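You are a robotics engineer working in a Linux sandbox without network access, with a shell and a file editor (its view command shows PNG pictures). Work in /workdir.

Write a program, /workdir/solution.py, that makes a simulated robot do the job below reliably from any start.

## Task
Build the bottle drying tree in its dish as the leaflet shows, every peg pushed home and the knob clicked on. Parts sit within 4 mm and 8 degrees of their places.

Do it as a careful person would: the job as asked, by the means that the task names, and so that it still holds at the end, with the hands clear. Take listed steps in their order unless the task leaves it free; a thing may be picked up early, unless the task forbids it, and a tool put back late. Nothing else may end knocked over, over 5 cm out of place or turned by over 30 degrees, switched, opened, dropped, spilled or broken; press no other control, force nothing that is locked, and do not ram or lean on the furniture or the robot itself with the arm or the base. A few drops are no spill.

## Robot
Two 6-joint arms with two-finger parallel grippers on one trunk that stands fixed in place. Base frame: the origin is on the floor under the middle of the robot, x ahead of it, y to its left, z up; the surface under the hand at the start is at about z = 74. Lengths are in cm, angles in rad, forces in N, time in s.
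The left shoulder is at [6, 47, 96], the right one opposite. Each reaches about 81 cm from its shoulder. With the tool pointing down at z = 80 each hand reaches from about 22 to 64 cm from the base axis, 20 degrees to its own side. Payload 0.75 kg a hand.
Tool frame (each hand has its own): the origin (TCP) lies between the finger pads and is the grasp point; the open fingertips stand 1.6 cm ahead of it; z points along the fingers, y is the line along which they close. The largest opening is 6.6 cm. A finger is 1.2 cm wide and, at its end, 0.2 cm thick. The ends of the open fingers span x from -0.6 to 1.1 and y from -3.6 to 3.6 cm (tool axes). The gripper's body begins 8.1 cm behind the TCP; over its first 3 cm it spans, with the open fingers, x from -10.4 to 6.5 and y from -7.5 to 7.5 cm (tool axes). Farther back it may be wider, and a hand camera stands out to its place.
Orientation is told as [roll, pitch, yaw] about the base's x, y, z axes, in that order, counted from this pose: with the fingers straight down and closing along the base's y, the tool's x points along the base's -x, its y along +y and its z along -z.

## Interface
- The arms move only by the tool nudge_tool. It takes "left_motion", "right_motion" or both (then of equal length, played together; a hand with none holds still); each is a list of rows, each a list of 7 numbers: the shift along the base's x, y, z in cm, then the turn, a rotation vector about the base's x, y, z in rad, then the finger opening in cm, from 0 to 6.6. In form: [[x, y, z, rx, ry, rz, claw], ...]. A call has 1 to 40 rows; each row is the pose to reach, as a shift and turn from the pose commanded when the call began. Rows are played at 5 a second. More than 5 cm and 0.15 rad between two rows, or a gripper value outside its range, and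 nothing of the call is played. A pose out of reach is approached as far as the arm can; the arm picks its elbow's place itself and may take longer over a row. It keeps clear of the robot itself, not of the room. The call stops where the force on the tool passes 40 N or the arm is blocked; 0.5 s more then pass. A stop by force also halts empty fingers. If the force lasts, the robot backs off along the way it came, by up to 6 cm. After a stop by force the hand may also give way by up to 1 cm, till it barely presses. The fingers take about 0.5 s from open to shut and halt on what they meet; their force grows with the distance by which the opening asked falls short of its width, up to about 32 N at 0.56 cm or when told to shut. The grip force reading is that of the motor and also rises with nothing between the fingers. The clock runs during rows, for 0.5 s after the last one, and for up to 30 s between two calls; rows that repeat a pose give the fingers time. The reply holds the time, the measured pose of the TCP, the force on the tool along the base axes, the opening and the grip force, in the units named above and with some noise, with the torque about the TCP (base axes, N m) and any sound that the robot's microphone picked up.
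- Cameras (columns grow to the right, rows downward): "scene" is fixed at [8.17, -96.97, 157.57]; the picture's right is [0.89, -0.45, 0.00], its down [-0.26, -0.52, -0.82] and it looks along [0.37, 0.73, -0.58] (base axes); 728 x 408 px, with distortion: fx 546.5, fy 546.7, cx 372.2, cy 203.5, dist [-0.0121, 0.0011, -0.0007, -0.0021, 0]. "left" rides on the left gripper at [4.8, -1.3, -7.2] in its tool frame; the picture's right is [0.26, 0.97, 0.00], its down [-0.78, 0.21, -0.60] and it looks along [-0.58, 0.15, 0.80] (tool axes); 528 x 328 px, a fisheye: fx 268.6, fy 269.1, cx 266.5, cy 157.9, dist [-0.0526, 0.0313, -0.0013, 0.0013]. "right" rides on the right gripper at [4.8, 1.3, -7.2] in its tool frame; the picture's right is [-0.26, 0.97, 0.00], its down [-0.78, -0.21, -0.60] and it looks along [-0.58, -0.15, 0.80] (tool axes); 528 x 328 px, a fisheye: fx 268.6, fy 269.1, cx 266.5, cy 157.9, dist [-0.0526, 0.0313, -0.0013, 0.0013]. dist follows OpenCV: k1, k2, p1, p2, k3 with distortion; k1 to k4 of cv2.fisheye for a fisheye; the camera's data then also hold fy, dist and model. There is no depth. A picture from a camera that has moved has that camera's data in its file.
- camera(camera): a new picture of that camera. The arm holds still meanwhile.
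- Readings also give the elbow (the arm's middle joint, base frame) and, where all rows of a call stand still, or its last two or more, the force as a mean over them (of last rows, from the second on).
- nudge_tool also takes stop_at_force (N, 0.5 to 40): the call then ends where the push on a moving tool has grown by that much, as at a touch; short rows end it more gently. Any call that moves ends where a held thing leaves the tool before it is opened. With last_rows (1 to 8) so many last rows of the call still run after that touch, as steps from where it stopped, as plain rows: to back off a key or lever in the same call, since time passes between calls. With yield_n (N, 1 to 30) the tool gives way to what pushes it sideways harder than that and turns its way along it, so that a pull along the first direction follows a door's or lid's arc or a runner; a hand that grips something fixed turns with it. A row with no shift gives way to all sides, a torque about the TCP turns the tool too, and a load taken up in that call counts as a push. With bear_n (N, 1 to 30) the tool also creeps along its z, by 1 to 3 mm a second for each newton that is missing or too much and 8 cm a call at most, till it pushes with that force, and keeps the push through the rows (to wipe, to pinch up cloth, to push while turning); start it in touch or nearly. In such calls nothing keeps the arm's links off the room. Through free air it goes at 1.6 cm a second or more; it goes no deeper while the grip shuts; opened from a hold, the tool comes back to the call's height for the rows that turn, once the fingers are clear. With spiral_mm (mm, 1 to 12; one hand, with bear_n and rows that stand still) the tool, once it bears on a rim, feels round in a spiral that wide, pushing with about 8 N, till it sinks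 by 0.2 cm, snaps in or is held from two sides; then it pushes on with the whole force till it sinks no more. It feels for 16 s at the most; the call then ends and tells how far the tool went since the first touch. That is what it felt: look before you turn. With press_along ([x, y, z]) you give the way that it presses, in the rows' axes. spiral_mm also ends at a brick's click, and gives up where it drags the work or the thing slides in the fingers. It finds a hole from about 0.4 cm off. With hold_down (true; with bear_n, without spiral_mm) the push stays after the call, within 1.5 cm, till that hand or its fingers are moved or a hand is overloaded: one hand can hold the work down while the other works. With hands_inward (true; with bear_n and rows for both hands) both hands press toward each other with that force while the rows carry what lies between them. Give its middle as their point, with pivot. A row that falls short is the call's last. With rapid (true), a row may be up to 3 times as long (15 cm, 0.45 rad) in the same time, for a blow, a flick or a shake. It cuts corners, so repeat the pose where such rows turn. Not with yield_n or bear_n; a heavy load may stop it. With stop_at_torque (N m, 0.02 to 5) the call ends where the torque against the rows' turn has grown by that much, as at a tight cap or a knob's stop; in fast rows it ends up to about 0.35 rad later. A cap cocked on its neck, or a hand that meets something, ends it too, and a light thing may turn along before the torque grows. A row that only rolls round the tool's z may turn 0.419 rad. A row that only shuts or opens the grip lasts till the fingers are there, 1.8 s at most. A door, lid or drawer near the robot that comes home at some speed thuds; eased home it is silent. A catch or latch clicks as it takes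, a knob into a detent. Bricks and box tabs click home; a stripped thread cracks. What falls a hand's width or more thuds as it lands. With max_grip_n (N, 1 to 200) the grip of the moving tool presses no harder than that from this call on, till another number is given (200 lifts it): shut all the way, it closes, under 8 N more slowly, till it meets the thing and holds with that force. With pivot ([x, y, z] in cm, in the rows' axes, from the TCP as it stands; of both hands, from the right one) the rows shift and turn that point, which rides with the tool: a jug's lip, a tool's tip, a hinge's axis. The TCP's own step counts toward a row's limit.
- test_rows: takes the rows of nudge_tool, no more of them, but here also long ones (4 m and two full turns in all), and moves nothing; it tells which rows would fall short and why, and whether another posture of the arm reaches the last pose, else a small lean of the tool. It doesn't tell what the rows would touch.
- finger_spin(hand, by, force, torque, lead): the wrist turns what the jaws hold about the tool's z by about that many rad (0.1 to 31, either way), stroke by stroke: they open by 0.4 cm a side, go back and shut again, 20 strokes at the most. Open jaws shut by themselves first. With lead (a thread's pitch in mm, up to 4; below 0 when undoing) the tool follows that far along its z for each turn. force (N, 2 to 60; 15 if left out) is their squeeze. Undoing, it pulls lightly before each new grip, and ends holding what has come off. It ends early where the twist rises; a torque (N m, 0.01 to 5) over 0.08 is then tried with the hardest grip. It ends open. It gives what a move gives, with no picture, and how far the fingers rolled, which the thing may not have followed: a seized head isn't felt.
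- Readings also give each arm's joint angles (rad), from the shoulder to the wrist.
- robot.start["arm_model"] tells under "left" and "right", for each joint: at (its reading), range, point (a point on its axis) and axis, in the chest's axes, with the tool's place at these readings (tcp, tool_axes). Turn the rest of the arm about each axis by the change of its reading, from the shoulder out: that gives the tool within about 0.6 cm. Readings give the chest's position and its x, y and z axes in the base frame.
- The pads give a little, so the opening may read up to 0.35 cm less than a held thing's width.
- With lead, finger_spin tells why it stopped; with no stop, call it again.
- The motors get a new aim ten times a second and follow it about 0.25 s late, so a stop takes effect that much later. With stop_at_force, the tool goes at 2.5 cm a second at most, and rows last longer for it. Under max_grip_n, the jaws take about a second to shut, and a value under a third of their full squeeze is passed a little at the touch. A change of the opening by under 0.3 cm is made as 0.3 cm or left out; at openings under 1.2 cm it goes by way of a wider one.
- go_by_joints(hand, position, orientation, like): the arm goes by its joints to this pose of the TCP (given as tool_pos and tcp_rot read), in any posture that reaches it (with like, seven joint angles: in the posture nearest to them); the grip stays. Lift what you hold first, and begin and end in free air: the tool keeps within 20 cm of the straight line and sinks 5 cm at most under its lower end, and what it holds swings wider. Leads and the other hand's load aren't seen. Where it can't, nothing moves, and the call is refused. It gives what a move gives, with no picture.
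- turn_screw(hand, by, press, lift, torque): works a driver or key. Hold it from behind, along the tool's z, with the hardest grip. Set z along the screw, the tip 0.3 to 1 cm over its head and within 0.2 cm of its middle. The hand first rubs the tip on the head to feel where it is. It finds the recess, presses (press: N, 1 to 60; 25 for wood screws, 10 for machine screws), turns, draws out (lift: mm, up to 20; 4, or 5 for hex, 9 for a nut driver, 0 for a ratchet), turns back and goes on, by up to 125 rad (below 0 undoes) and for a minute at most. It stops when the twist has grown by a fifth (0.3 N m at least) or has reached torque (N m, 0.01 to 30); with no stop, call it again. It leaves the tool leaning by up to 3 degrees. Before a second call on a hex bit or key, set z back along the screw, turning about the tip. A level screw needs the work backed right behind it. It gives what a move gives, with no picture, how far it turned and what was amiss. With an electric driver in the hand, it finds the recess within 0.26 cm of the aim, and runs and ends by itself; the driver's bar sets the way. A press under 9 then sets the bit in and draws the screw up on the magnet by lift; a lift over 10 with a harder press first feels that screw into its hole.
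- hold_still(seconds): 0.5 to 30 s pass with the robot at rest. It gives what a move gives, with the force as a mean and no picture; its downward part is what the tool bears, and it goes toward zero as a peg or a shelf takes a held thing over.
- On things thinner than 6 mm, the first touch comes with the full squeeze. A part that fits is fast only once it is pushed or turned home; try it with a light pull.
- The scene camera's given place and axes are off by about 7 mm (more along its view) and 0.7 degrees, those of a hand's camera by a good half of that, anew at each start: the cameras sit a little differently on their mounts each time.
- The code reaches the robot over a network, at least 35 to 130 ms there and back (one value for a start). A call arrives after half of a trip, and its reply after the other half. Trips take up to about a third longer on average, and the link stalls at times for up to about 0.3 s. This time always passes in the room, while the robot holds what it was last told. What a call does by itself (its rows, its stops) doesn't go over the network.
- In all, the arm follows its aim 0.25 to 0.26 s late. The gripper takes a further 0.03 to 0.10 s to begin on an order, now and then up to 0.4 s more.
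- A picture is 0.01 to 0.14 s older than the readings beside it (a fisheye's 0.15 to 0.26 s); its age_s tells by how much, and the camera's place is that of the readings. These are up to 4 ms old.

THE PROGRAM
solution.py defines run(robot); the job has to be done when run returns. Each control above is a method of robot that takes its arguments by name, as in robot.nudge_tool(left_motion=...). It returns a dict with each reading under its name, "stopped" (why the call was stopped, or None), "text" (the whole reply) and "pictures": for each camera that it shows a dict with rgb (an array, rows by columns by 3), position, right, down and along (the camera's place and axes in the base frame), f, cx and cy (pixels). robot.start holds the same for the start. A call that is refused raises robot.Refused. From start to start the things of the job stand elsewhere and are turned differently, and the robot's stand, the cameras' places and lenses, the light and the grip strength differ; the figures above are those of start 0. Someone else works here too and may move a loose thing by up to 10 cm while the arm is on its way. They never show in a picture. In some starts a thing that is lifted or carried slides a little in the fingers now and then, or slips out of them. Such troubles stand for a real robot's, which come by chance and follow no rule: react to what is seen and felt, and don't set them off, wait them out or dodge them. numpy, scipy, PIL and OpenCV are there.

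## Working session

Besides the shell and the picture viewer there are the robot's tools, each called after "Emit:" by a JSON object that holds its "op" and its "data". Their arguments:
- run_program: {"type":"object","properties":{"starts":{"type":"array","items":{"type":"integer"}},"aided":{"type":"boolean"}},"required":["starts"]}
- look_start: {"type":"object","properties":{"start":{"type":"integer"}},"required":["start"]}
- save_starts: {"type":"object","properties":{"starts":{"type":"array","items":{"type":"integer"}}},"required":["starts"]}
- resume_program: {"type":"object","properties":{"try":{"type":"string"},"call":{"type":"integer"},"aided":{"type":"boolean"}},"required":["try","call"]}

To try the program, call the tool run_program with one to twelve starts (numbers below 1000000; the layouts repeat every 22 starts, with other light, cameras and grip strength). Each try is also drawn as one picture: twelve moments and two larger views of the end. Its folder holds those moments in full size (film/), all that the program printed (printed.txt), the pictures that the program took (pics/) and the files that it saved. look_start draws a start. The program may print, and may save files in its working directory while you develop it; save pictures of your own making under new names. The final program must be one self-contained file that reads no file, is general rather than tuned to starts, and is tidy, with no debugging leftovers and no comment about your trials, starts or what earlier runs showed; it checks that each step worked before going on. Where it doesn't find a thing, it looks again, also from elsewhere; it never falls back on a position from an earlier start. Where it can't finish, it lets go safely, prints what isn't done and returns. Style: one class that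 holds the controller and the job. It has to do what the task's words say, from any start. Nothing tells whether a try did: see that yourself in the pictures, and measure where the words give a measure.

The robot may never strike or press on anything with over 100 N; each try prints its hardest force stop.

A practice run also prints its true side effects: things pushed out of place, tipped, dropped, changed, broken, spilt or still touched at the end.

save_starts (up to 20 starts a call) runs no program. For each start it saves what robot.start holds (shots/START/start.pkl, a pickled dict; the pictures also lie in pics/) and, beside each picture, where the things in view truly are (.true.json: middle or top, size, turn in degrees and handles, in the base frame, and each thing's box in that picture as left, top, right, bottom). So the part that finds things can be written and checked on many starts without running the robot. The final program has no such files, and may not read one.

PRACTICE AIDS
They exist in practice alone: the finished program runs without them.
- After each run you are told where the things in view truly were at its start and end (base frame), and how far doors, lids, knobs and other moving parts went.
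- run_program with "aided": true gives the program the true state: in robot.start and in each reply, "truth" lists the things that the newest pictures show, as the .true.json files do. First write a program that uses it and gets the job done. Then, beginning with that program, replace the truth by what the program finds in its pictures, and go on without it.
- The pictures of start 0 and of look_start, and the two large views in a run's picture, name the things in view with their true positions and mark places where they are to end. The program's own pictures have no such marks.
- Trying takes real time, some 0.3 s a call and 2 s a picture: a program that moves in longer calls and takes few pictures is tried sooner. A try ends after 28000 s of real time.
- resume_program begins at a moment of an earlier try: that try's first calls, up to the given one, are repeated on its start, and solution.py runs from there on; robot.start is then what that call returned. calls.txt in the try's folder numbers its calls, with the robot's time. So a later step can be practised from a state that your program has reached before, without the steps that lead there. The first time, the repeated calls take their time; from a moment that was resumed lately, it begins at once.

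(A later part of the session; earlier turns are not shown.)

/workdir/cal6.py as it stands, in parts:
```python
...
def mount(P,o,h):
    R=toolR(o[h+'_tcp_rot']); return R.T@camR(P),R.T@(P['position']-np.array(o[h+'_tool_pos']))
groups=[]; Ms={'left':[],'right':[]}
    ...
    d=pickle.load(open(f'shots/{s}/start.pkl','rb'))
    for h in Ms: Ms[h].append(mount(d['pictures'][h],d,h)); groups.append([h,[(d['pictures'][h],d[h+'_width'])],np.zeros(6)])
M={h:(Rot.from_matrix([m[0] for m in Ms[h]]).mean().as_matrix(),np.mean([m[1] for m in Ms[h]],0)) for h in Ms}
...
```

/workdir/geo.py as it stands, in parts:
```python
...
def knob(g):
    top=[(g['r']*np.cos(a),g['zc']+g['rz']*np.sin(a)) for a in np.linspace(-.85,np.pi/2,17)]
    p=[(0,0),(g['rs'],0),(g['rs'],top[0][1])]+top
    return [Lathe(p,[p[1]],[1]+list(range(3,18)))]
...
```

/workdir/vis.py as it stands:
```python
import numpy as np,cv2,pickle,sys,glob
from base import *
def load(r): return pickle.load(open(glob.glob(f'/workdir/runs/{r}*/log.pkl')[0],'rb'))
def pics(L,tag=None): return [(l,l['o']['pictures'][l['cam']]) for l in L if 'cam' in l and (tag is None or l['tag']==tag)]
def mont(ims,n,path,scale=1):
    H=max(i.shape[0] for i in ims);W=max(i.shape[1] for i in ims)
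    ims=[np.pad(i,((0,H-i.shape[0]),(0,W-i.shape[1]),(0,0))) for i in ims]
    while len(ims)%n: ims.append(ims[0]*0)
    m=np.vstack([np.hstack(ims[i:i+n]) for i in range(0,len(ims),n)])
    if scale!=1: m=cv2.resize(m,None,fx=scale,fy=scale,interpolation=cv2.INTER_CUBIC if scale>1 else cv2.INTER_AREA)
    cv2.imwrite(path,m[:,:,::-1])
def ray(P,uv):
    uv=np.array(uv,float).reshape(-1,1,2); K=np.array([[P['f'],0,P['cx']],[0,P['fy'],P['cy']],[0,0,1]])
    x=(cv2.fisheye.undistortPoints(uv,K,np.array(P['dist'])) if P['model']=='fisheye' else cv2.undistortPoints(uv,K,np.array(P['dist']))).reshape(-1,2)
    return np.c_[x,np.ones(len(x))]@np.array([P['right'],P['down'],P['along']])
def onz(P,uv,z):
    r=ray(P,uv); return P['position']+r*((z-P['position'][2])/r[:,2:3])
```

```bash
cd /workdir
mkdir -p src; cat > src/00_head.py <<'EOF'
"""Builds the bottle drying tree: three hubs with four pegs each, the cup and the knob.

Lengths are in cm, angles in rad and forces in N. Poses are 4 x 4 matrices in the base frame.
"""
from types import SimpleNamespace as Record

import cv2
import numpy as np
from scipy.spatial.transform import Rotation

HANDS = ("left", "right")
UP = np.array([0.0, 0.0, 1.0])
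FINGERS_DOWN = np.diag([-1.0, 1.0, -1.0])
QUARTER = np.pi / 2

# The arms.
JOINT_SIGN = {"left": -1.0, "right": 1.0}
UPPER_ARM = np.array([5.955, 0.0, 30.0])
FOREARM = 30.0
HAND_LENGTH = 19.97
WRIST_REACH = 60.3
JOINT_LOW = np.array([-3.05, -1.81, 0.04, -3.05, 0.12, -3.05])
JOINT_HIGH = np.array([3.05, 1.22, 3.1, 3.05, 2.19, 3.05])
DEAD_BAND = np.array([0.006, 0.012, 0.010, 0.002, 0.005, 0.006])
OPEN = 6.6

# The kit.
BOARD = 75.0
POST_HALF = 0.8
POST_HEIGHT = 1.62
DISH_SEAT = 2.6
HUB_SEAT = 5.38
SOCKET_SLANT = 0.715
SOCKET_MOUTH = np.array([3.21, 0.0, 3.42])
PEG_LENGTH = 8.2
PEG_PLUG = 2.3


def unit(v):
    v = np.asarray(v, float)
    return v / np.linalg.norm(v)


def turn(vector):
    return cv2.Rodrigues(np.asarray(vector, float))[0]


def turn_of(matrix):
    return Rotation.from_matrix(matrix).as_rotvec()


def about_y(angle):
    c, s = np.cos(angle), np.sin(angle)
    return np.array([[c, 0.0, s], [0.0, 1.0, 0.0], [-s, 0.0, c]])


def about_z(angle):
    c, s = np.cos(angle), np.sin(angle)
    return np.array([[c, -s, 0.0], [s, c, 0.0], [0.0, 0.0, 1.0]])


def pose(rotation=np.eye(3), place=(0.0, 0.0, 0.0)):
    frame = np.eye(4)
    frame[:3, :3], frame[:3, 3] = rotation, place
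    return frame


def inverse(frame):
    return pose(frame[:3, :3].T, -frame[:3, :3].T @ frame[:3, 3])


def carry(frame, points):
    return np.asarray(points, float) @ frame[:3, :3].T + frame[:3, 3]


def shifted(frame, shift):
    return pose(frame[:3, :3], frame[:3, 3] + shift)


def nudged(frame, twist):
    """The frame turned about its own origin by twist[:3] and shifted by twist[3:]."""
    return pose(turn(twist[:3]) @ frame[:3, :3], frame[:3, 3] + twist[3:])


def twist_between(start, end):
    return np.r_[turn_of(end[:3, :3] @ start[:3, :3].T), end[:3, 3] - start[:3, 3]]


def heading(frame):
    return np.arctan2(frame[1, 0], frame[0, 0])


def wrapped(angle, period=2 * np.pi):
    return (angle + period / 2) % period - period / 2


def hand_turn(yaw, lean=0.0):
    """Fingers down, then leant to point outwards along the heading yaw."""
    return about_z(yaw) @ about_y(-lean) @ FINGERS_DOWN


def lathe(profile, rings, outlines, frame=np.eye(4)):
    """A solid of revolution; rings and outlines number the corners and sides that show as edges."""
    profile = np.array(profile, float)
    low = profile[:, 1].min() - 0.1
    polygon = np.vstack([profile, profile[::-1] * [-1, 1]])
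    cells = np.round((polygon + [0.2, -low]) * 50).astype(np.int32)
    section = np.zeros((cells[:, 1].max() + 5, cells[:, 0].max() + 5), np.uint8)
    cv2.fillPoly(section, [cells], 1)
    section = cv2.erode(section, np.ones((3, 3), np.uint8))[:, 10:] > 0
    return Record(round=True, profile=profile, rings=rings, outlines=outlines, frame=frame,
                  low=low, section=section)


def square_post(height, yaw):
    return Record(round=False, frame=pose(about_z(yaw), UP * height))


def contains(solid, points):
    x, y, z = np.moveaxis(carry(inverse(solid.frame), points), -1, 0)
    if solid.round:
        rows, columns = solid.section.shape
        return solid.section[np.clip(((z - solid.low) * 50 + 0.5).astype(int), 0, rows - 1),
                             np.minimum((np.hypot(x, y) * 50 + 0.5).astype(int), columns - 1)]
    side = np.maximum(abs(x), abs(y))
    return ((side < POST_HALF - 0.02) & (z > -0.1) & (z < POST_HEIGHT - 0.02)
            & (side + z < POST_HALF + POST_HEIGHT - 0.18))


def edges(solid, eye, step):
    """Points on the creases of a solid and on its outline from the eye, with their tangents."""
    eye = carry(inverse(solid.frame), eye)
    points, tangents = [], []

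    def line(a, b, tangent):
        count = max(1, int(np.linalg.norm(b - a) / step))
        points.append(a + (np.arange(count)[:, None] + 0.5) / count * (b - a))
        tangents.append(np.tile(tangent, (count, 1)))

    if solid.round:
        for r, z in solid.profile[list(solid.rings)]:
            a = np.linspace(0, 2 * np.pi, int(np.clip(2 * np.pi * r / step, 10, 140)), endpoint=False)
            points.append(np.c_[r * np.cos(a), r * np.sin(a), np.full(len(a), z)])
            tangents.append(np.c_[-np.sin(a), np.cos(a), np.zeros(len(a))])
        for k in solid.outlines:
            (r0, z0), (r1, z1) = solid.profile[k:k + 2]
            out, up = unit([z1 - z0, r0 - r1])
            cosine = (out * r0 + up * (z0 - eye[2])) / (out * np.hypot(*eye[:2]) + 1e-9)
            if abs(cosine) < 0.97:
                for side in (-1, 1):
                    spin = about_z(np.arctan2(eye[1], eye[0]) + side * np.arccos(cosine))
                    line(spin @ [r0, 0, z0], spin @ [r1, 0, z1], spin @ [-up, 0, out])
    else:
        h, top, neck = POST_HALF, POST_HALF - 0.15, POST_HEIGHT - 0.15
        for k in range(4):
            spin = about_z(k * QUARTER)
            for a, b in (([h, -h, 0], [h, h, 0]), ([h, h, 0], [h, h, neck]),
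                         ([h, -h, neck], [h, h, neck]),
                         ([top, -top, POST_HEIGHT], [top, top, POST_HEIGHT])):
                line(spin @ a, spin @ b, unit(spin @ b - spin @ a))
    if not points:
        return np.zeros((0, 3)), np.zeros((0, 3))
    return carry(solid.frame, np.vstack(points)), np.vstack(tangents) @ solid.frame[:3, :3].T


def socket_frame(k):
    """The mouth of a hub's socket in the hub's frame, z pointing out of it."""
    return pose(about_z(k * QUARTER)) @ pose(about_y(SOCKET_SLANT), SOCKET_MOUTH)


def dome(radius, rise, height, first, count):
    return [(radius * np.cos(a), height + rise * np.sin(a)) for a in np.linspace(first, QUARTER, count)]


SHAPES = {
    "dish": [lathe([(0, 0), (8.2, 0), (9.3, 1.8), (9.0, 1.8), (8.0, 0.4), (3.0, 0.4), (1.8, DISH_SEAT),
                    (0, DISH_SEAT)], (1, 2, 4, 5, 6), (5,)), square_post(DISH_SEAT, 0.0)],
    "hub": [lathe([(0, 0), (1.7, 0), (1.7, HUB_SEAT - 0.03), (0, HUB_SEAT - 0.03)], (1, 2), (1,)),
            square_post(HUB_SEAT, QUARTER / 2)]
           + [lathe([(0, -3), (0.92, -3), (0.92, 0), (0.61, 0), (0.61, -2), (0, -2)], (2, 3), (1,),
                    socket_frame(k)) for k in range(4)],
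    "peg": [lathe([(0, 0), (0.56, 0), (0.56, PEG_PLUG), (0.85, PEG_PLUG), (0.85, 2.6), (0.59, 2.6)]
                  + dome(0.59, 0.59, PEG_LENGTH - 0.59, 0, 7), (1, 3, 4), (1, 5, 6, 7, 8, 9, 10))],
    "holder": [lathe([(0.7, 0), (1.07, 0), (1.07, 1.55), (0.7, 1.55), (0.7, 0)], (1, 2), (1,))],
    "cup": [lathe([(0, 0), (1.7, 0), (1.7, 2.0), (2.4, 2.0), (2.9, 3.9), (2.6, 3.9), (2.2, 2.3), (0.49, 2.3),
                   (0.49, 4.7), (0.38, 4.8), (0, 4.8)], (4, 5, 6, 7, 9), (3, 7))],
    "knob": [lathe([(0, 0), (0.99, 0), (0.99, 1.37)] + dome(1.5, 1.255, 2.31, -0.85, 21), (1,),
                   (1, *range(3, 22)))],
}
EOF
cat > src/10_arms.py <<'EOF'


class Trouble(Exception):
    """A step that did not work."""


class TreeBuilder:
    """Controls both arms, keeps track of the parts, and does the job."""

    def __init__(self, robot):
        self.robot = robot
        self.reading = robot.start
        self.sounds = []
        self.parts = []
        self.arms = {hand: self.new_arm(hand, 21 * k) for k, hand in enumerate(HANDS)}
        spread = np.r_[0.012, 0.015, 0.02, 0.035, 0.035, 0.035, [WOBBLE] * 6, [0.006] * 3, [0.4] * 3, 0.3, 0.3, 0.5]
        self.doubt = np.diag(np.tile(spread, 2) ** 2)

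    def new_arm(self, hand, slot):
        """errors: joint offsets, their passing wobble, the camera's turn and shift, the base's shift."""
        start = self.robot.start
        shoulder = np.add(start["chest position"], start["arm_model"][hand]["point"][1])
        tool = self.read_pose(hand)
        return Record(name=hand, slot=slot, shoulder=shoulder, sign=JOINT_SIGN[hand], aim=tool,
                      mount=inverse(tool) @ self.given_camera(start["pictures"][hand]),
                      errors=np.zeros(21), seen_at=None, trim=np.zeros(6), opening=OPEN, load=None)

    def other(self, arm):
        return self.arms["left" if arm.name == "right" else "right"]

    # ---------------------------------------------------------------- kinematics

    @staticmethod
    def chain(arm, q):
        """The tool's pose, and each joint's axis and a point on it."""
        waist = about_z(arm.sign * q[0])
        upper = waist @ about_y(q[1])
        fore = upper @ about_y(q[2])
        roll = fore @ about_z(arm.sign * q[3])
        hand = roll @ about_y(q[4])
        elbow = arm.shoulder + upper @ UPPER_ARM
        wrist = elbow + FOREARM * fore[:, 2]
        tool = pose(hand @ about_z(arm.sign * q[5]), wrist + HAND_LENGTH * hand[:, 2])
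        axes = np.array([arm.sign * UP, waist[:, 1], waist[:, 1], arm.sign * fore[:, 2], roll[:, 1],
                         arm.sign * hand[:, 2]])
        return tool, axes, np.array([arm.shoulder, arm.shoulder, elbow, wrist, wrist, wrist])

    def jacobian(self, arm, q, point=None):
        """Turn and shift of a point of the tool for each joint's motion."""
        tool, axes, pivots = self.chain(arm, q)
        point = tool[:3, 3] if point is None else point
        return np.vstack([axes.T, np.cross(axes, point - pivots).T])

    @staticmethod
    def solve(arm, tool):
        """Joint angles for a pose, elbow up; a pose beyond reach gives the stretched arm."""
        wrist = tool[:3, 3] - HAND_LENGTH * tool[:3, 2] - arm.shoulder
        upper, kink = np.linalg.norm(UPPER_ARM), np.arctan2(UPPER_ARM[0], UPPER_ARM[2])
        bend = np.arccos(np.clip((wrist @ wrist - upper ** 2 - FOREARM ** 2) / (2 * upper * FOREARM), -1, 1))
        waist = np.arctan2(wrist[1], wrist[0])
        lift = (np.arctan2(np.hypot(*wrist[:2]), wrist[2]) - kink
                - np.arctan2(FOREARM * np.sin(bend), upper + FOREARM * np.cos(bend)))
        rest = (about_z(waist) @ about_y(lift + bend + kink)).T @ tool[:3, :3]
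        return np.array([arm.sign * waist, lift, bend + kink, arm.sign * np.arctan2(rest[1, 2], rest[0, 2]),
                         np.arccos(np.clip(rest[2, 2], -1, 1)), arm.sign * np.arctan2(rest[2, 1], -rest[2, 0])])

    def joints_for(self, arm, tool):
        """The joint readings at which the tool truly has this pose."""
        return self.solve(arm, shifted(tool, -arm.errors[18:])) - arm.errors[:6] - arm.errors[6:12]

    def true_tool(self, arm, q):
        return shifted(self.chain(arm, q + arm.errors[:6] + arm.errors[6:12])[0], arm.errors[18:])

    def read_pose(self, hand):
        angles = Rotation.from_euler("xyz", self.reading[hand + "_tcp_rot"]).as_matrix()
        return pose(angles @ FINGERS_DOWN, self.reading[hand + "_tool_pos"])

    def joints(self, arm):
        return self.solve(arm, self.read_pose(arm.name))

    def tool(self, arm):
        return self.true_tool(arm, self.joints(arm))

    def width(self, arm):
        return self.reading[arm.name + "_width"]

    # ---------------------------------------------------------------- motion

    def note(self, reply):
        self.reading = reply
        self.sounds += [line for line in reply["text"].split("\n") if line.startswith(("sound", "heard"))]

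    def play(self, paths, **options):
        """Plays joint aims, given for each hand's name, as rows. False if the call was cut short."""
        count = max(len(path) for path in paths.values())
        for first in range(0, count, 40):
            rows, aims = {}, {}
            for hand, path in paths.items():
                arm, rows[hand + "_motion"] = self.arms[hand], []
                for k in range(first, min(count, first + 40)):
                    aims[hand] = self.chain(arm, path[min(k, len(path) - 1)])[0]
                    twist = twist_between(arm.aim, aims[hand]).tolist()
                    rows[hand + "_motion"].append(twist[3:] + twist[:3] + [float(arm.opening)])
            self.note(self.robot.nudge_tool(**rows, **options))
            for hand in paths:
                self.arms[hand].aim = aims[hand]
            if self.reading["stopped"] or "out of reach" in self.reading["text"]:
                for hand in paths:
                    self.arms[hand].aim = self.read_pose(hand)
                return False
        return True

    def aimed(self, arm):
        return self.solve(arm, arm.aim)

    def between(self, arm, start, end, step=3.5, swing=0.12):
        """Joint aims from start to end, the start left out, spaced so that the rows are short enough."""
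        count = 1
        while True:
            path = [start + (end - start) * k / count for k in range(count + 1)]
            tools = [self.chain(arm, q)[0] for q in path]
            twists = np.array([twist_between(a, b) for a, b in zip(tools, tools[1:])])
            excess = max(np.linalg.norm(twists[:, :3], axis=1).max() / swing,
                         np.linalg.norm(twists[:, 3:], axis=1).max() / step)
            if excess <= 1:
                return path[1:]
            count = max(count + 1, int(count * excess))

    def through(self, arm, stations, step=3.5, swing=0.12):
        path = [self.aimed(arm)]
        for q in stations:
            path += self.between(arm, path[-1], q, step, swing)
        return path[1:]

    def lag(self, arm, q, ways):
        """How far the aim must lead joints that move these ways, against friction and weight."""
        tool, _, pivots = self.chain(arm, q)
        outward = about_z(arm.sign * q[0])[:, 0]
        hand = (tool[:3, 3] + pivots[3]) / 2
        sag = np.array([0, 4.2e-4 * (hand - pivots[1]) @ outward, 2.5e-4 * (hand - pivots[2]) @ outward, 0, 0, 0])
        return DEAD_BAND * ways - sag + arm.trim

    def slide(self, arm, goal, step=1.5, rest=0):
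        """Moves the tool to a true pose along a straight line."""
        start, q = self.tool(arm), self.joints(arm)
        twist = twist_between(start, goal)
        count = int(max(np.linalg.norm(twist[3:]) / step, np.linalg.norm(twist[:3]) / 0.1)) + 1
        stations = []
        for k in range(1, count + 1):
            previous, q = q, self.joints_for(arm, nudged(start, twist * k / count))
            stations.append(q + self.lag(arm, q, np.clip((q - previous) * count / 0.005, -1, 1)))
        path = self.through(arm, stations, 4.5, 0.14)
        return self.play({arm.name: path + path[-1:] * rest})

    def ways(self, arm, q, direction):
        return np.where(np.linalg.solve(self.jacobian(arm, q), np.r_[0, 0, 0, direction]) < 0, -1.0, 1.0)

    def settle(self, arm, goal, direction, tolerance=0.06, tries=3):
        """Brings the tool exactly to a true pose, each joint arriving the way it will go on."""
        q = self.joints_for(arm, goal)
        ways = self.ways(arm, q, direction)
        for _ in range(tries):
            aim = q + self.lag(arm, q, ways)
            back = ways * (2.6 * DEAD_BAND + 0.004)
            path = self.through(arm, [aim - back], 2.0, 0.08)
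            if not self.play({arm.name: path + [aim - back, aim - back / 4, aim - back / 10, aim, aim]}):
                raise Trouble("the arm was stopped on its way")
            arm.trim = np.clip(arm.trim + q - self.joints(arm), -0.03, 0.03)
            miss = twist_between(self.tool(arm), goal)
            if np.linalg.norm(miss[3:] - direction * (miss[3:] @ direction)) < tolerance:
                break

    def advance(self, arm, shift, step=0.4, force=np.zeros(3), rest=1):
        """Goes on from a settled pose by a small shift, with the joints' lag as it is."""
        q, aim, start = self.joints(arm), self.aimed(arm), self.tool(arm)
        count = int(np.linalg.norm(shift) / step) + 1
        path = [aim + self.joints_for(arm, shifted(start, np.multiply(shift, k / count))) - q
                for k in range(1, count + 1)]
        return self.play({arm.name: path + path[-1:] * rest})

    def grip(self, arm, opening, force=200):
        arm.opening = opening
        self.play({arm.name: [self.aimed(arm)] * 2}, max_grip_n=force)
        return self.width(arm)

    def take_aim(self, arm):
        """Makes the commanded pose known by sending the arm to where it is."""
        q = self.joints(arm)
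        aim = self.chain(arm, q + self.lag(arm, q, np.zeros(6)))[0]
        angles = Rotation.from_matrix(aim[:3, :3] @ FINGERS_DOWN).as_euler("xyz")
        try:
            self.note(self.robot.go_by_joints(hand=arm.name, position=aim[:3, 3].tolist(),
                                              orientation=angles.tolist(), like=np.insert(q, 2, 0).tolist()))
            arm.aim = aim
        except self.robot.Refused:
            pass
EOF
cat >> src/00_head.py <<'EOF'

# Seeing.
WOBBLE = 0.002
SIGHT_STEPS = np.r_[0.08, 0.16, 0.26, np.arange(0.4, 4, 0.14), np.arange(4, 14, 0.3)]
BOUNDS = {"dish": (1.5, 9.5), "hub": (3.5, 4.2), "peg": (4.1, 4.3), "cup": (2.6, 3.4), "knob": (1.9, 2.2)}
EOF
cat > src/20_eyes.py <<'EOF'

    # ---------------------------------------------------------------- pictures

    @staticmethod
    def given_camera(picture):
        u, _, v = np.linalg.svd(np.column_stack([picture["right"], picture["down"], picture["along"]]))
        return pose(u @ v, picture["position"])

    @staticmethod
    def true_mount(arm):
        return nudged(arm.mount, arm.errors[12:18])

    def camera(self, view):
        return self.true_tool(view.arm, view.q) @ self.true_mount(view.arm)

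    @staticmethod
    def pixels(view, points):
        """Where points in the camera's frame show in the fisheye picture."""
        lens, k = view.lens, view.lens["dist"]
        radius = np.hypot(points[..., 0], points[..., 1]) + 1e-9
        angle = np.arctan2(radius, points[..., 2])
        square = np.minimum(angle, 1.4) ** 2
        scale = angle * (1 + square * (k[0] + square * (k[1] + square * (k[2] + square * k[3])))) / radius
        return points[..., :2] * scale[..., None] * [lens["f"], lens["fy"]] + [lens["cx"], lens["cy"]]

    @staticmethod
    def sample(image, places):
        places = np.asarray(places, np.float32)
        return cv2.remap(image, places, None, cv2.INTER_LINEAR, borderMode=cv2.BORDER_CONSTANT)

    def look(self, arm):
        picture = self.robot.camera(camera=arm.name)["pictures"][arm.name]
        return self.new_view(arm, picture, self.width(arm))

    def new_view(self, arm, picture, width):
        """A picture with its edge and colour maps."""
        q = self.solve(arm, self.given_camera(picture) @ inverse(arm.mount))
        if arm.seen_at is not None:
            keep = np.exp(-0.05 - abs(q - arm.seen_at) / 0.15)
            slots = np.arange(arm.slot + 6, arm.slot + 12)
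            arm.errors[6:12] *= keep
            self.doubt[slots] *= keep[:, None]
            self.doubt[:, slots] *= keep
            self.doubt[slots, slots] += (1 - keep ** 2) * WOBBLE ** 2
        arm.seen_at = q
        image = cv2.GaussianBlur(picture["rgb"].astype(np.float32), (0, 0), 0.6)
        logs = np.log(image + 12)
        gx, gy = (cv2.Sobel(logs, -1, *order, scale=1 / 8) for order in ((1, 0), (0, 1)))
        xx, xy, yy = (gx * gx).sum(2), (gx * gy).sum(2), (gy * gy).sum(2)
        slant = cv2.GaussianBlur(np.dstack([xx - yy, 2 * xy]) / (xx + yy + 0.006)[..., None], (0, 0), 0.8)
        red, green, blue = np.moveaxis(logs, 2, 0)
        colour = {"red": np.clip((red - 2 * green + blue - 0.2) / 0.3, 0, 1),
                  "teal": np.clip((green - red - 0.05) / 0.2, 0, 1), "cream": blue}
        view = Record(arm=arm, q=q, lens=picture, width=width, image=image, slant=slant, colour=colour)
        view.clear = self.clear_of_fingers(view)
        return view

    @staticmethod
    def finger_lines(width):
        """Points on the three straight sides of each finger's outline, and their tangents."""
        points, tangents = [], []
        for side in (-1, 1):
            y = width / 2
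            for a, b, count in (([-1.98, y + 0.485, -3.38], [-0.2, y, 1.62], 20),
                                ([-0.2, y, 1.62], [0.78, y, 1.62], 10),
                                ([0.78, y + 0.19, 1.62], [1.375, y + 1.505, -1.38], 20)):
                a, b = np.multiply(a, [1, side, 1]), np.multiply(b, [1, side, 1])
                points.append(a + np.linspace(0.1, 0.9, count)[:, None] * (b - a))
                tangents.append(np.tile(side * unit(b - a), (count, 1)))
        return np.vstack(points), np.vstack(tangents)

    def clear_of_fingers(self, view):
        clear = np.zeros(view.image.shape[:2], np.uint8)
        clear[3:-3, 3:-3] = 1
        tip = [(-0.2, 0, 1.62), (0.78, 0, 1.62), (0.78, 0.19, 1.62)]
        root = [(-1.98, 0.48, -3.4), (1.8, 0.48, -3.4), (1.65, 2.1, -2.7)]
        heel = [(-3.2, 0.8, -7), (2.2, 0.6, -7), (1.7, 3.6, -3), (-1.7, 4.2, -3.2), (2.2, 4.6, -5), (-2, 4.6, -7)]
        share = np.linspace(0, 1, 5)[:, None, None, None]
        for side in (-1, 1):
            for corners in (tip + root, root + heel):
                corners = (np.array(corners) + [0, view.width / 2, 0]) * [1, side, 1]
                points = (corners[:, None] * share + corners[None] * (1 - share)).reshape(-1, 3)
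                outline = self.pixels(view, carry(inverse(self.true_mount(view.arm)), points))
                cv2.fillConvexPoly(clear, cv2.convexHull(np.round(outline).astype(np.int32)), 0)
        return cv2.erode(clear, np.ones((7, 7), np.uint8)).astype(np.float32)

    def normals(self, view, points, tangents):
        places = self.pixels(view, points)
        along = self.pixels(view, points + 0.02 * tangents) - places
        length = np.linalg.norm(along, axis=1) + 1e-9
        return places, np.c_[-along[:, 1], along[:, 0]] / length[:, None], length / 0.02

    def nearest_edges(self, view, places, normals, reach):
        """For each place, the offset along its normal of the likeliest edge, and that edge's strength."""
        offsets = np.arange(-reach - 1, reach + 1.01, 0.5)
        lines = places[:, None] + normals[:, None] * offsets[:, None]
        along = np.c_[-normals[:, 1], normals[:, 0]][:, None]
        profile = sum(self.sample(view.image, lines + k * along) for k in (-1, 0, 1)) / 3
        slope = np.linalg.norm(profile[:, 2:] - profile[:, :-2], axis=2)
        middle, offsets = slope[:, 1:-1], offsets[2:-2]
        merit = np.sqrt(middle) * (middle >= slope[:, 2:]) * (middle > slope[:, :-2]) * np.exp(-(offsets / reach) ** 2)
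        best, rows = merit.argmax(1), np.arange(len(places))
        a, b, c = (slope[rows, best + k] for k in range(3))
        return offsets[best] + 0.25 * (a - c) / np.minimum(a - 2 * b + c, -1e-6), b * (merit.max(1) > 0)

    def align(self, view, outline, frame, spread, reaches, guess=np.zeros(6)):
        """Fits a model's edges to the picture.

        outline(frame) gives the visible edge points and tangents in the model's own frame, frame is the
        model's expected pose in the camera's frame and spread the covariance of that. Returns the twist
        that fits, its information, and the share of points that lie on an edge.
        """
        twist, prior = np.array(guess, float), np.linalg.inv(spread)
        for reach in reaches:
            placed = nudged(frame, twist)
            points, tangents = outline(placed)
            if len(points) < 12:
                return None
            places, normals, _ = self.normals(view, carry(placed, points), tangents @ placed[:3, :3].T)
            offsets, strength = self.nearest_edges(view, places, normals, reach)
            targets = places + normals * offsets[:, None]
            for _ in range(3):
                placed = nudged(frame, twist)
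                seen = carry(placed, points)
                places = self.pixels(view, seen)
                misses = ((targets - places) * normals).sum(1)
                slope = np.stack([((self.pixels(view, seen + 1e-3 * e) - places) * normals).sum(1) * 1e3
                                  for e in np.eye(3)], 1)
                slope = np.c_[np.cross(seen - placed[:3, 3], slope), slope]
                weights = np.clip((strength - 3) / 12, 0, 1) / (1 + (3 * misses / reach) ** 2) / (0.4 * reach) ** 2
                information = slope.T @ (slope * weights[:, None])
                evidence = slope.T @ (weights * misses) + information @ twist
                twist = np.linalg.solve(information + prior, evidence)
        return Record(twist=twist, information=information, evidence=evidence, places=places, count=len(places),
                      share=np.mean((abs(misses) < 1.0) & (strength > 5)))

    def absorb(self, slope, fit, noise):
        """Kalman update of the arms' errors and the parts' poses from one fit."""
        linked = self.doubt @ slope.T
        gain = linked @ np.linalg.inv(np.eye(6) + fit.information @ (slope @ linked + noise))
        change = gain @ fit.evidence
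        self.doubt -= gain @ fit.information @ linked.T
        self.doubt = (self.doubt + self.doubt.T) / 2
        for arm in self.arms.values():
            arm.errors += change[arm.slot:arm.slot + 21]
        for part in self.parts:
            part.frame = nudged(part.frame, change[part.slot:part.slot + 6])

    def find_fingers(self, view):
        """Learns from the outline of the open fingers how the camera sits on the hand."""
        arm = view.arm
        points, tangents = self.finger_lines(view.width)
        frame = inverse(self.true_mount(arm))
        seen = carry(frame, points)
        _, normals, _ = self.normals(view, seen, tangents @ frame[:3, :3].T)
        axis = np.arange(-1.3, 1.31, 0.08)
        shifts = np.stack(np.meshgrid(axis, axis, axis[::2]), -1).reshape(-1, 3)
        places = self.pixels(view, seen + shifts[:, None])
        light = np.log(view.image.sum(2) + 30)
        contrast = np.clip(self.sample(light, places - 2.5 * normals) - self.sample(light, places + 2.5 * normals),
                           -0.5, 0.5).sum(1)
        slope = np.zeros((6, len(self.doubt)))
        lever = np.cross(np.eye(3), -self.true_mount(arm)[:3, 3]).T
        slope[:, arm.slot + 12:arm.slot + 18] = -np.kron(np.eye(2), frame[:3, :3]) @ np.block(
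            [[np.eye(3), np.zeros((3, 3))], [lever, np.eye(3)]])
        noise = np.diag(np.repeat([0.002, 0.03], 3) ** 2)
        fit = self.align(view, lambda _: (points, tangents), frame, slope @ self.doubt @ slope.T + noise,
                         (5, 4, 3, 2, 2), np.r_[0, 0, 0, shifts[contrast.argmax()]])
        if fit.share < 0.8:
            return False
        self.absorb(slope, fit, noise)
        view.clear = self.clear_of_fingers(view)
        return True

    # ---------------------------------------------------------------- parts

    def new_part(self, kind, frame):
        part = Record(kind=kind, frame=frame, slot=len(self.doubt), state="loose", sightings=0, rack=kind == "peg")
        self.doubt = np.pad(self.doubt, (0, 6))
        self.parts.append(part)
        self.forget(part)
        return part

    def forget(self, part, spread=None):
        """Drops all that ties a part's pose to earlier pictures; it stands upright on the board."""
        if spread is None:
            lean = 0.02 if part.kind == "peg" else 0.003
            spread = [lean, lean, 1.0, 3.0, 3.0, 0.03]
        slots = np.arange(part.slot, part.slot + 6)
        self.doubt[slots] = 0
        self.doubt[:, slots] = 0
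        self.doubt[slots, slots] = np.square(spread)

    def solids(self, part):
        return SHAPES[part.kind] + (SHAPES["holder"] if part.rack else [])

    def place_of(self, part):
        for arm in self.arms.values():
            if arm.load and arm.load.part is part:
                return self.tool(arm) @ self.true_mount(arm) @ arm.load.frame
        return part.frame

    def outliner(self, view, part):
        """The function that gives a part's visible edges for a pose in the camera's frame."""
        to_camera = inverse(self.camera(view))
        others = [(other, to_camera @ self.place_of(other)) for other in self.parts
                  if other is not part and other.state != "lost"]

        def outline(frame):
            eye = inverse(frame)[:3, 3]
            step = np.clip(np.linalg.norm(eye - UP * BOUNDS[part.kind][0]) / 100, 0.1, 0.3)
            points, tangents = map(np.vstack, zip(*(edges(solid, eye, step) for solid in self.solids(part))))
            seen = carry(frame, points)
            places, _, stretch = self.normals(view, seen, tangents @ frame[:3, :3].T)
            shown = (self.sample(view.clear, places[None])[0] > 0.99) & (stretch * np.linalg.norm(seen, axis=1) > 60)
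            for blocker, placed in [(part, frame)] + others:
                height, radius = BOUNDS[blocker.kind]
                middle, rays = carry(placed, UP * height), seen / np.linalg.norm(seen, axis=1)[:, None]
                near = np.flatnonzero(shown & (np.linalg.norm(np.cross(rays, middle), axis=1) < radius))
                if len(near):
                    sight = carry(inverse(placed), seen[near, None] - rays[near, None] * SIGHT_STEPS[:, None])
                    for solid in self.solids(blocker):
                        shown[near] &= ~contains(solid, sight).any(1)
            return points[shown], tangents[shown]

        return outline

    def sweep(self, view, outline, frame, spread, spins):
        """The twist, out of shifts across the picture and spins about the part's axis, that fits best."""
        distance = np.linalg.norm(frame[:3, 3])
        ray = frame[:3, 3] / distance
        across = np.linalg.svd(ray[None])[2][1:]
        sideways = across @ spread[3:, 3:] @ across.T + np.eye(2) * (distance / 270) ** 2
        limit = min(3.2 * np.sqrt(np.linalg.eigvalsh(sideways)[1]), distance / 5)
        axis = np.arange(0, limit, max(distance / 200, limit / 22))
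        grid = np.stack(np.meshgrid(*[np.r_[-axis[:0:-1], axis]] * 2), -1).reshape(-1, 2)
        surprise = (grid @ np.linalg.inv(sideways) * grid).sum(1)
        shifts, surprise = grid[surprise < 12] @ across, surprise[surprise < 12]
        best, twist = -np.inf, np.zeros(6)
        for spin in spins:
            spun = nudged(frame, np.r_[frame[:3, 2] * spin, 0, 0, 0])
            points, tangents = outline(spun)
            if len(points) < 12:
                continue
            seen = carry(spun, points)
            places, normals, _ = self.normals(view, seen, tangents @ spun[:3, :3].T)
            middle = seen.mean(0)
            moved = places + (self.pixels(view, middle + shifts) - self.pixels(view, middle))[:, None]
            wanted = np.c_[normals[:, 0] ** 2 - normals[:, 1] ** 2, 2 * normals[:, 0] * normals[:, 1]]
            merit = (self.sample(view.slant * view.clear[..., None], moved) * wanted).sum(2).mean(1) - 0.004 * surprise
            if merit.max() > best:
                best, twist = merit.max(), np.r_[frame[:3, 2] * spin, shifts[merit.argmax()]]
        return twist

    def fit_part(self, view, part):
        """Fits a standing or built part near where it is expected."""
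        arm, camera = view.arm, self.camera(view)
        origin, tool = part.frame[:3, 3], self.true_tool(arm, view.q)
        joints = self.jacobian(arm, view.q + arm.errors[:6], origin)
        spin = np.vstack([tool[:3, :3], np.cross(tool[:3, :3].T, origin - camera[:3, 3]).T])
        slope = np.zeros((6, len(self.doubt)))
        slope[:, arm.slot:arm.slot + 15] = -np.hstack([joints, joints, spin])
        slope[3:, arm.slot + 15:arm.slot + 21] = -np.hstack([tool[:3, :3], np.eye(3)])
        slope[:, part.slot:part.slot + 6] = np.eye(6)
        slope = np.kron(np.eye(2), camera[:3, :3].T) @ slope
        frame = inverse(camera) @ part.frame
        noise = np.diag(np.repeat([0.004, 0.001 * np.linalg.norm(frame[:3, 3])], 3) ** 2)
        noise[3:, 3:] += 0.005 ** 2 * np.outer(frame[:3, 3], frame[:3, 3])
        spread = slope @ self.doubt @ slope.T + noise
        doubt = np.sqrt(frame[:3, 2] @ spread[:3, :3] @ frame[:3, 2]) if part.kind in ("hub", "dish") else 0
        spins = np.arange(0, min(3 * doubt + 0.01, 0.8), 0.11)
        outline = self.outliner(view, part)
        guess = self.sweep(view, outline, frame, spread, np.r_[-spins[:0:-1], spins])
        fit = self.align(view, outline, frame, spread, (5, 3.5, 2.5, 2, 2), guess)
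        if fit:
            fit.slope, fit.noise = slope, noise
            fit.surprise = fit.twist @ np.linalg.solve(spread, fit.twist)
        return fit

    def track(self, view, part, least=40):
        """Updates a part's pose, and the arm's calibration, from a picture. False if it doesn't show."""
        fit = self.fit_part(view, part)
        if not fit or fit.count < least or fit.share < 0.55 or fit.surprise > 40:
            return False
        self.absorb(fit.slope, fit, fit.noise)
        part.sightings += 1
        return True

    def spot(self, view, kind):
        """Places on the board, best first, where the colours suggest an upright part of this kind."""
        colour, levels, gap = {
            "dish": ("red", [(1.0, 7.5), (1.0, 4.0)], 3.5), "hub": ("red", [(1.0, 1.2), (3.0, 1.2), (5.0, 1.2)], 3.5),
            "cup": ("teal", [(3.6, 2.2), (2.5, 1.0)], 1.6), "knob": ("cream", [(2.3, 0.9)], 1.3),
            "peg": ("cream", [(3.0, 0.2), (4.5, 0.2), (6.0, 0.2), (7.5, 0.2)], 1.1)}[kind]
        camera = self.camera(view)
        cell = 0.3 if colour == "cream" else 0.6
        ground = np.stack(np.meshgrid(np.arange(19, 72, cell), np.arange(-42, 42, cell) + camera[1, 3], [BOARD]), -1)[:, :, 0]
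        away = (ground - camera[:3, 3]) * [1, 1, 0]
        away /= np.linalg.norm(away, axis=2, keepdims=True) + 1e-9
        aside = np.cross(UP, away)
        layers = np.dstack([view.colour[colour], view.clear])

        def at(height, radius, angle):
            points = ground + UP * height + radius * (np.cos(angle) * aside + np.sin(angle) * away)
            return np.moveaxis(self.sample(layers, self.pixels(view, carry(inverse(camera), points))), 2, 0)

        merit, shown, count = 0, 0, 0
        for height, radius in levels:
            for angle in np.arange(0, 6.2, np.pi if kind == "peg" else np.pi / 4):
                inside, inside_clear = at(height, radius, angle)
                outside, outside_clear = at(height, levels[0][1] + gap, angle)
                weight = inside_clear * outside_clear
                merit, shown, count = merit + weight * np.clip(inside - outside, -1, 0.8), shown + weight, count + 1
        merit = (merit / np.maximum(shown, 0.7 * count)).astype(np.float32)
        size = 2 * int(2.0 / cell) + 1
        merit = cv2.GaussianBlur(merit, (0, 0), 0.8)
        peaks = (merit == cv2.dilate(merit, np.ones((size, size), np.uint8))) & (merit > 0.33)
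        return ground[peaks][np.argsort(-merit[peaks])]
EOF
cat > t1.py <<'EOF'
import pickle,json,time,sys
exec(''.join(open(f'src/{f}').read() for f in ('00_head.py','10_arms.py','20_eyes.py')))
from vis import mont
np.set_printoptions(precision=2,suppress=True,linewidth=160)
ims=[]
for s in range(20):
    d=pickle.load(open(f'shots/{s}/start.pkl','rb')); b=TreeBuilder(Record(start=d)); out=[]
    for h in HANDS:
        a=b.arms[h]; v=b.new_view(a,d['pictures'][h],d[h+'_width']); t=time.time(); ok=b.find_fingers(v); out+=[ok,a.errors[15:18]]
        if s in(0,2,9):
            im=v.lens['rgb'].copy(); im[v.clear<.5]=im[v.clear<.5]//2+np.uint8([0,0,100])
            for k,c in dict(dish=(0,255,0),hub=(255,255,0),cup=(255,0,255),knob=(0,255,255),peg=(0,0,255)).items():
                for p in b.spot(v,k): cv2.circle(im,tuple(b.pixels(v,carry(inverse(b.camera(v)),p+UP*2)).astype(int).tolist()),3,c,-1)
            ims.append(im[::-1,::-1])
    print(s,*out,round(time.time()-t,2))
mont(ims,3,'v/a.png')
EOF
python3 t1.py
```

```text
0 True [-0.03 -0.46 -0.17] True [-0.58  0.17  0.69] 0.33
1 True [-0.49 -0.15  0.28] True [-0.19 -0.12  0.29] 0.14
2 True [-0.11  0.36 -0.08] True [-0.06  0.64  0.38] 0.32
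3 True [ 0.13  0.66 -0.02] True [ 0.52 -0.09 -0.43] 0.12
4 True [ 0.07 -0.07 -0.75] True [ 0.4  -0.06  0.53] 0.22
5 True [ 0.08  0.23 -0.91] True [-0.38 -0.14  0.58] 0.13
6 True [ 0.34 -0.4  -0.25] True [ 0.26  0.53 -0.26] 0.13
7 True [-0.14 -0.26 -0.35] True [-0.49 -0.04  0.35] 0.13
8 True [-0.33 -0.21  0.33] True [-0.22  0.09  0.01] 0.13
9 True [-0.32  0.68  0.56] True [ 0.3  -0.05  0.  ] 0.33
10 True [-0.45  0.57  0.3 ] True [-0.08 -0.24  0.17] 0.23
11 True [ 0.6  -0.03 -0.67] True [-0.53  0.09  0.  ] 0.13
12 True [ 0.01  0.11 -0.22] True [ 0.18  0.4  -0.02] 0.14
13 True [-0.37 -0.15 -0.41] True [-0.28 -0.01  0.07] 0.13
14 True [-0.13  0.15 -0.42] True [-0.19  0.13 -0.36] 0.13
15 True [ 0.16 -0.22 -0.57] True [-0.25 -0.37  0.14] 0.13
16 True [0.29 0.14 0.42] True [-0.78 -0.37  0.32] 0.13
17 True [-0.05  0.31  0.45] True [-0.61 -0.34  1.26] 0.13
18 True [ 0.14 -0.16 -0.36] True [ 0.26 -0.15 -0.51] 0.14
19 True [ 0.02 -0.33 -0.33] True [ 0.12  0.39 -0.71] 0.14
```

View /workdir/v/a.png

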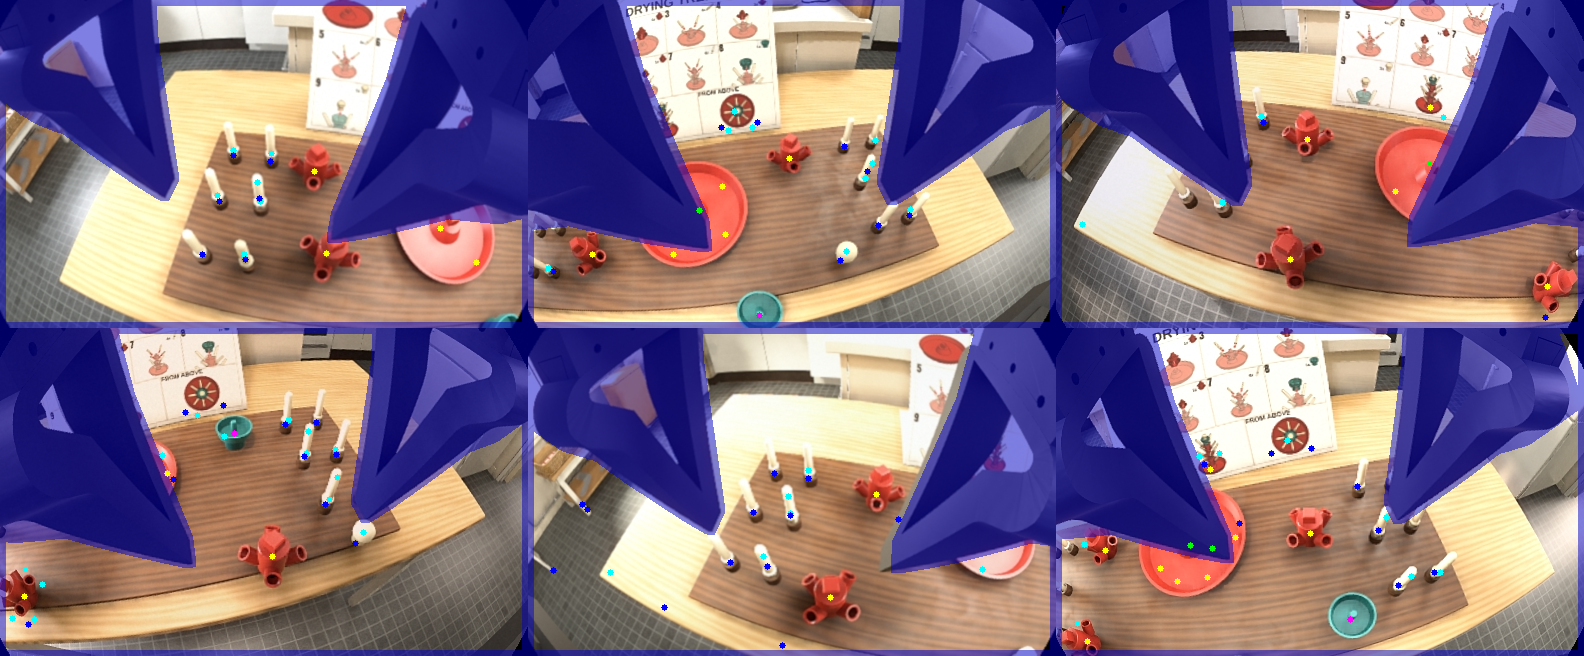

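```bash
cd /workdir; python3 - <<'EOF'
s=open('src/20_eyes.py').read()
s=s.replace("""                           -0.5, 0.5).sum(1)""","""                           -1.2, 1.2).sum(1)""")
s=s.replace("np.clip((red - 2 * green + blue - 0.2) / 0.3, 0, 1)","np.clip((red - 2 * green + blue - 0.15) / 0.25, 0, 1)")
open('src/20_eyes.py','w').write(s)
EOF
python3 t1.py | sed -n '3p;10p;18p'
cat > src/dev.py <<'EOF'


import pickle,os,time,traceback
np.set_printoptions(precision=2,suppress=True,linewidth=170)
class Spy:
    def __init__(s,robot):
        s.r=robot; s.start=robot.start; s.Refused=robot.Refused; s.n=0; s.log=[]
    def __getattr__(s,k):
        f=getattr(s.r,k)
        def g(**kw):
            o=f(**kw); s.n+=1; s.log.append((s.n,k,kw,o)); return o
        return g
class Dev(TreeBuilder):
    def __init__(s,robot):
        super().__init__(Spy(robot)); s.nv=0; os.makedirs('ov',exist_ok=True); os.makedirs('st',exist_ok=True); s.out=open('dev.txt','w'); s.fits=[]
    def say(s,*a): print('[%d %.0f]'%(s.robot.n,s.reading['t']),*a,file=s.out,flush=True)
    def note(s,reply):
        super().note(reply)
        ex={k:v for k,v in reply.items() if k not in s.robot.start and k not in('truth',) and 'allow a turn' not in k}
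        if reply['stopped'] or ex: s.say('  !!',reply['stopped'],ex)
    def show(s,arm,tag=''):
        h=arm.name; s.say(tag,h,s.tool(arm)[:3,3],'lag',np.round((s.aimed(arm)-s.joints(arm))*1000),'F',s.reading[h+'_wrist_force'],'w',s.width(arm),s.reading[h+'_grasp_force'])
    def new_view(s,arm,picture,width):
        v=super().new_view(arm,picture,width); v.n=s.robot.n; v.ov=picture['rgb'].copy(); return v
    def mark(s,v,places,ok):
        if not hasattr(v,'big'): v.big=cv2.resize(v.ov,None,fx=2,fy=2,interpolation=cv2.INTER_CUBIC)
        for p in places: cv2.circle(v.big,(int(p[0]*2+1),int(p[1]*2+1)),1,(0,255,0) if ok else (0,128,255),-1)
        cv2.imwrite('ov/%04d.jpg'%v.n,v.big[::-1,::-1,::-1])
    def fit_part(s,v,part):
        s.lastfit=super().fit_part(v,part); return s.lastfit
    def track(s,v,part,*a,**k):
        old=part.frame; ok=super().track(v,part,*a,**k); f=s.lastfit
        if f is not None:
            s.mark(v,f.places,ok)
            if ok or part.sightings: s.say('  track',v.arm.name[0],part.kind,part.slot,ok,'n',f.count,'sh %.2f su %.1f'%(f.share,f.surprise),part.frame[:3,3],'yaw %.1f tilt %.1f'%(np.degrees(heading(part.frame)),np.degrees(np.arccos(min(1,part.frame[2,2])))),'d',part.frame[:3,3]-old[:3,3])
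        return ok
    def checkpoint(s,name):
        d={k:v for k,v in s.__dict__.items() if k not in('robot','out','lastfit','fits','reading')}
        pickle.dump((s.robot.n,d),open(f'st/{name}.pkl','wb')); s.say('checkpoint',name)
    def restore(s,path):
        s.robot.n,d=pickle.load(open(path,'rb')); s.__dict__.update(d)
    def finish(s):
        pickle.dump(s.robot.log,open('log.pkl','wb'))
    def go(s,arm,T):
        q=s.joints_for(arm,T); p=s.through(arm,[q+s.lag(arm,q,np.sign(q-s.joints(arm)))]); return s.play({arm.name:p+p[-1:]})
    def eye(s,arm,target,R,d):
        m=s.true_mount(arm); return pose(R,np.array(target)-R@(m[:3,3]+m[:3,2]*d))
def run(robot):
    s=Dev(robot)
    try: job(s)
    except Exception: s.say(traceback.format_exc()); print(traceback.format_exc())
    s.finish()
EOF
cat > build.sh <<'EOF'
#!/bin/bash
cd /workdir; if [ -z "$1" ]; then cat src/[0-9]*.py src/zz_run.py > solution.py; else cat src/[0-9]*.py src/dev.py $1 > solution.py; fi; python3 -m py_compile solution.py
EOF
chmod +x build.sh
cat > x1.py <<'EOF'
def job(s):
    L,R=s.arms['left'],s.arms['right']
    for a in (L,R):
        s.say(s.find_fingers(s.new_view(a,s.robot.start['pictures'][a.name],6.6)),a.errors[12:18]); s.take_aim(a)
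    for t in s.robot.start['truth']:
        k=t['name'].split()[-1]; p=s.new_part(k,pose(about_z(np.radians(t['yaw'])),[*t['centre'][:2],75])); s.forget(p,[.003,.003,.02,.05,.05,.02])
    def near(k,x,y): return min([p for p in s.parts if p.kind==k],key=lambda p:np.hypot(*(p.frame[:2,3]-[x,y])))
    def see(a,kinds=('hub','peg')):
        v=s.look(a)
        for k in kinds:
            for p in s.parts:
                if p.kind==k and p.state=='loose' and np.linalg.norm(p.frame[:3,3]-s.camera(v)[:3,3])<32: s.track(v,p)
        return v
    s.go(L,pose(hand_turn(-.3),[33,24,98]));see(L)
    s.go(L,pose(hand_turn(-.9),[33,22,90]));see(L)
    s.go(L,pose(hand_turn(-1.57,.9),[38,16,100]))
    s.go(R,pose(hand_turn(.3),[33,-22,96]));see(R)
    s.go(R,pose(hand_turn(.9),[33,-14,92]));v=see(R)
    for k in('cup','knob'):
        c=s.spot(v,k); s.say(k,c[:4])
    s.say(L.errors,R.errors)
    def pick(p,h,yaw,op,f=200):
        G=lambda dz:pose(hand_turn(yaw),p.frame[:3,3]+UP*(h+dz)-hand_turn(yaw)[:,0]*.3)
        R.opening=op; s.go(R,G(9)); s.go(R,G(3)); v=s.look(R); s.track(v,p); s.settle(R,G(2),-UP); s.show(R,'hover'); v=s.look(R); s.track(v,p)
        s.settle(R,G(2),-UP); s.advance(R,-UP*2); s.say('miss',twist_between(s.tool(R),G(0))); s.look(R); s.grip(R,0,f); s.show(R,'gripped'); s.look(R); T=s.tool(R)
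        s.slide(R,shifted(T,UP*4),.6); s.slide(R,shifted(T,UP*14)); s.show(R,'lifted'); s.look(R)
        for lean,z in ((0,100),(.7,99),(1.3,99)):
            s.go(R,pose(hand_turn(1.3,lean),[38,1,z])); s.look(L); s.robot.log[-1][2]['tag']=p.kind
        s.go(R,shifted(T,UP*14)); s.settle(R,shifted(T,UP*2.5),-UP); s.advance(R,-UP*2.5); s.show(R,'down'); s.grip(R,op); s.slide(R,shifted(T,UP*10))
    h=near('hub',41,-18); pick(h,7.2,.785,4)
    pick(near('peg',34,-29),7.2,.6,3.5)
    for k,hh,op in(('cup',5.4,3),('knob',2.6,5)):
        s.go(R,pose(hand_turn(.3),[30,-12,97])); v=s.look(R)
        for c in s.spot(v,k)[:6]:
            if min(np.linalg.norm(c-p.frame[:3,3]) for p in s.parts)<4: continue
            p=s.new_part(k,pose(place=c)); s.track(v,p); s.say(k,c,s.lastfit and s.lastfit.share); break
        pick(p,hh,1.2 if k=='knob' else .6,op)
EOF
./build.sh x1.py
```

```text
2 True [-0.11  0.36 -0.08] True [-0.06  0.64  0.38] 0.31
9 True [-0.32  0.68  0.56] True [ 0.3  -0.05  0.  ] 0.32
17 True [-0.05  0.31  0.45] True [-0.61 -0.34  1.26] 0.19
```

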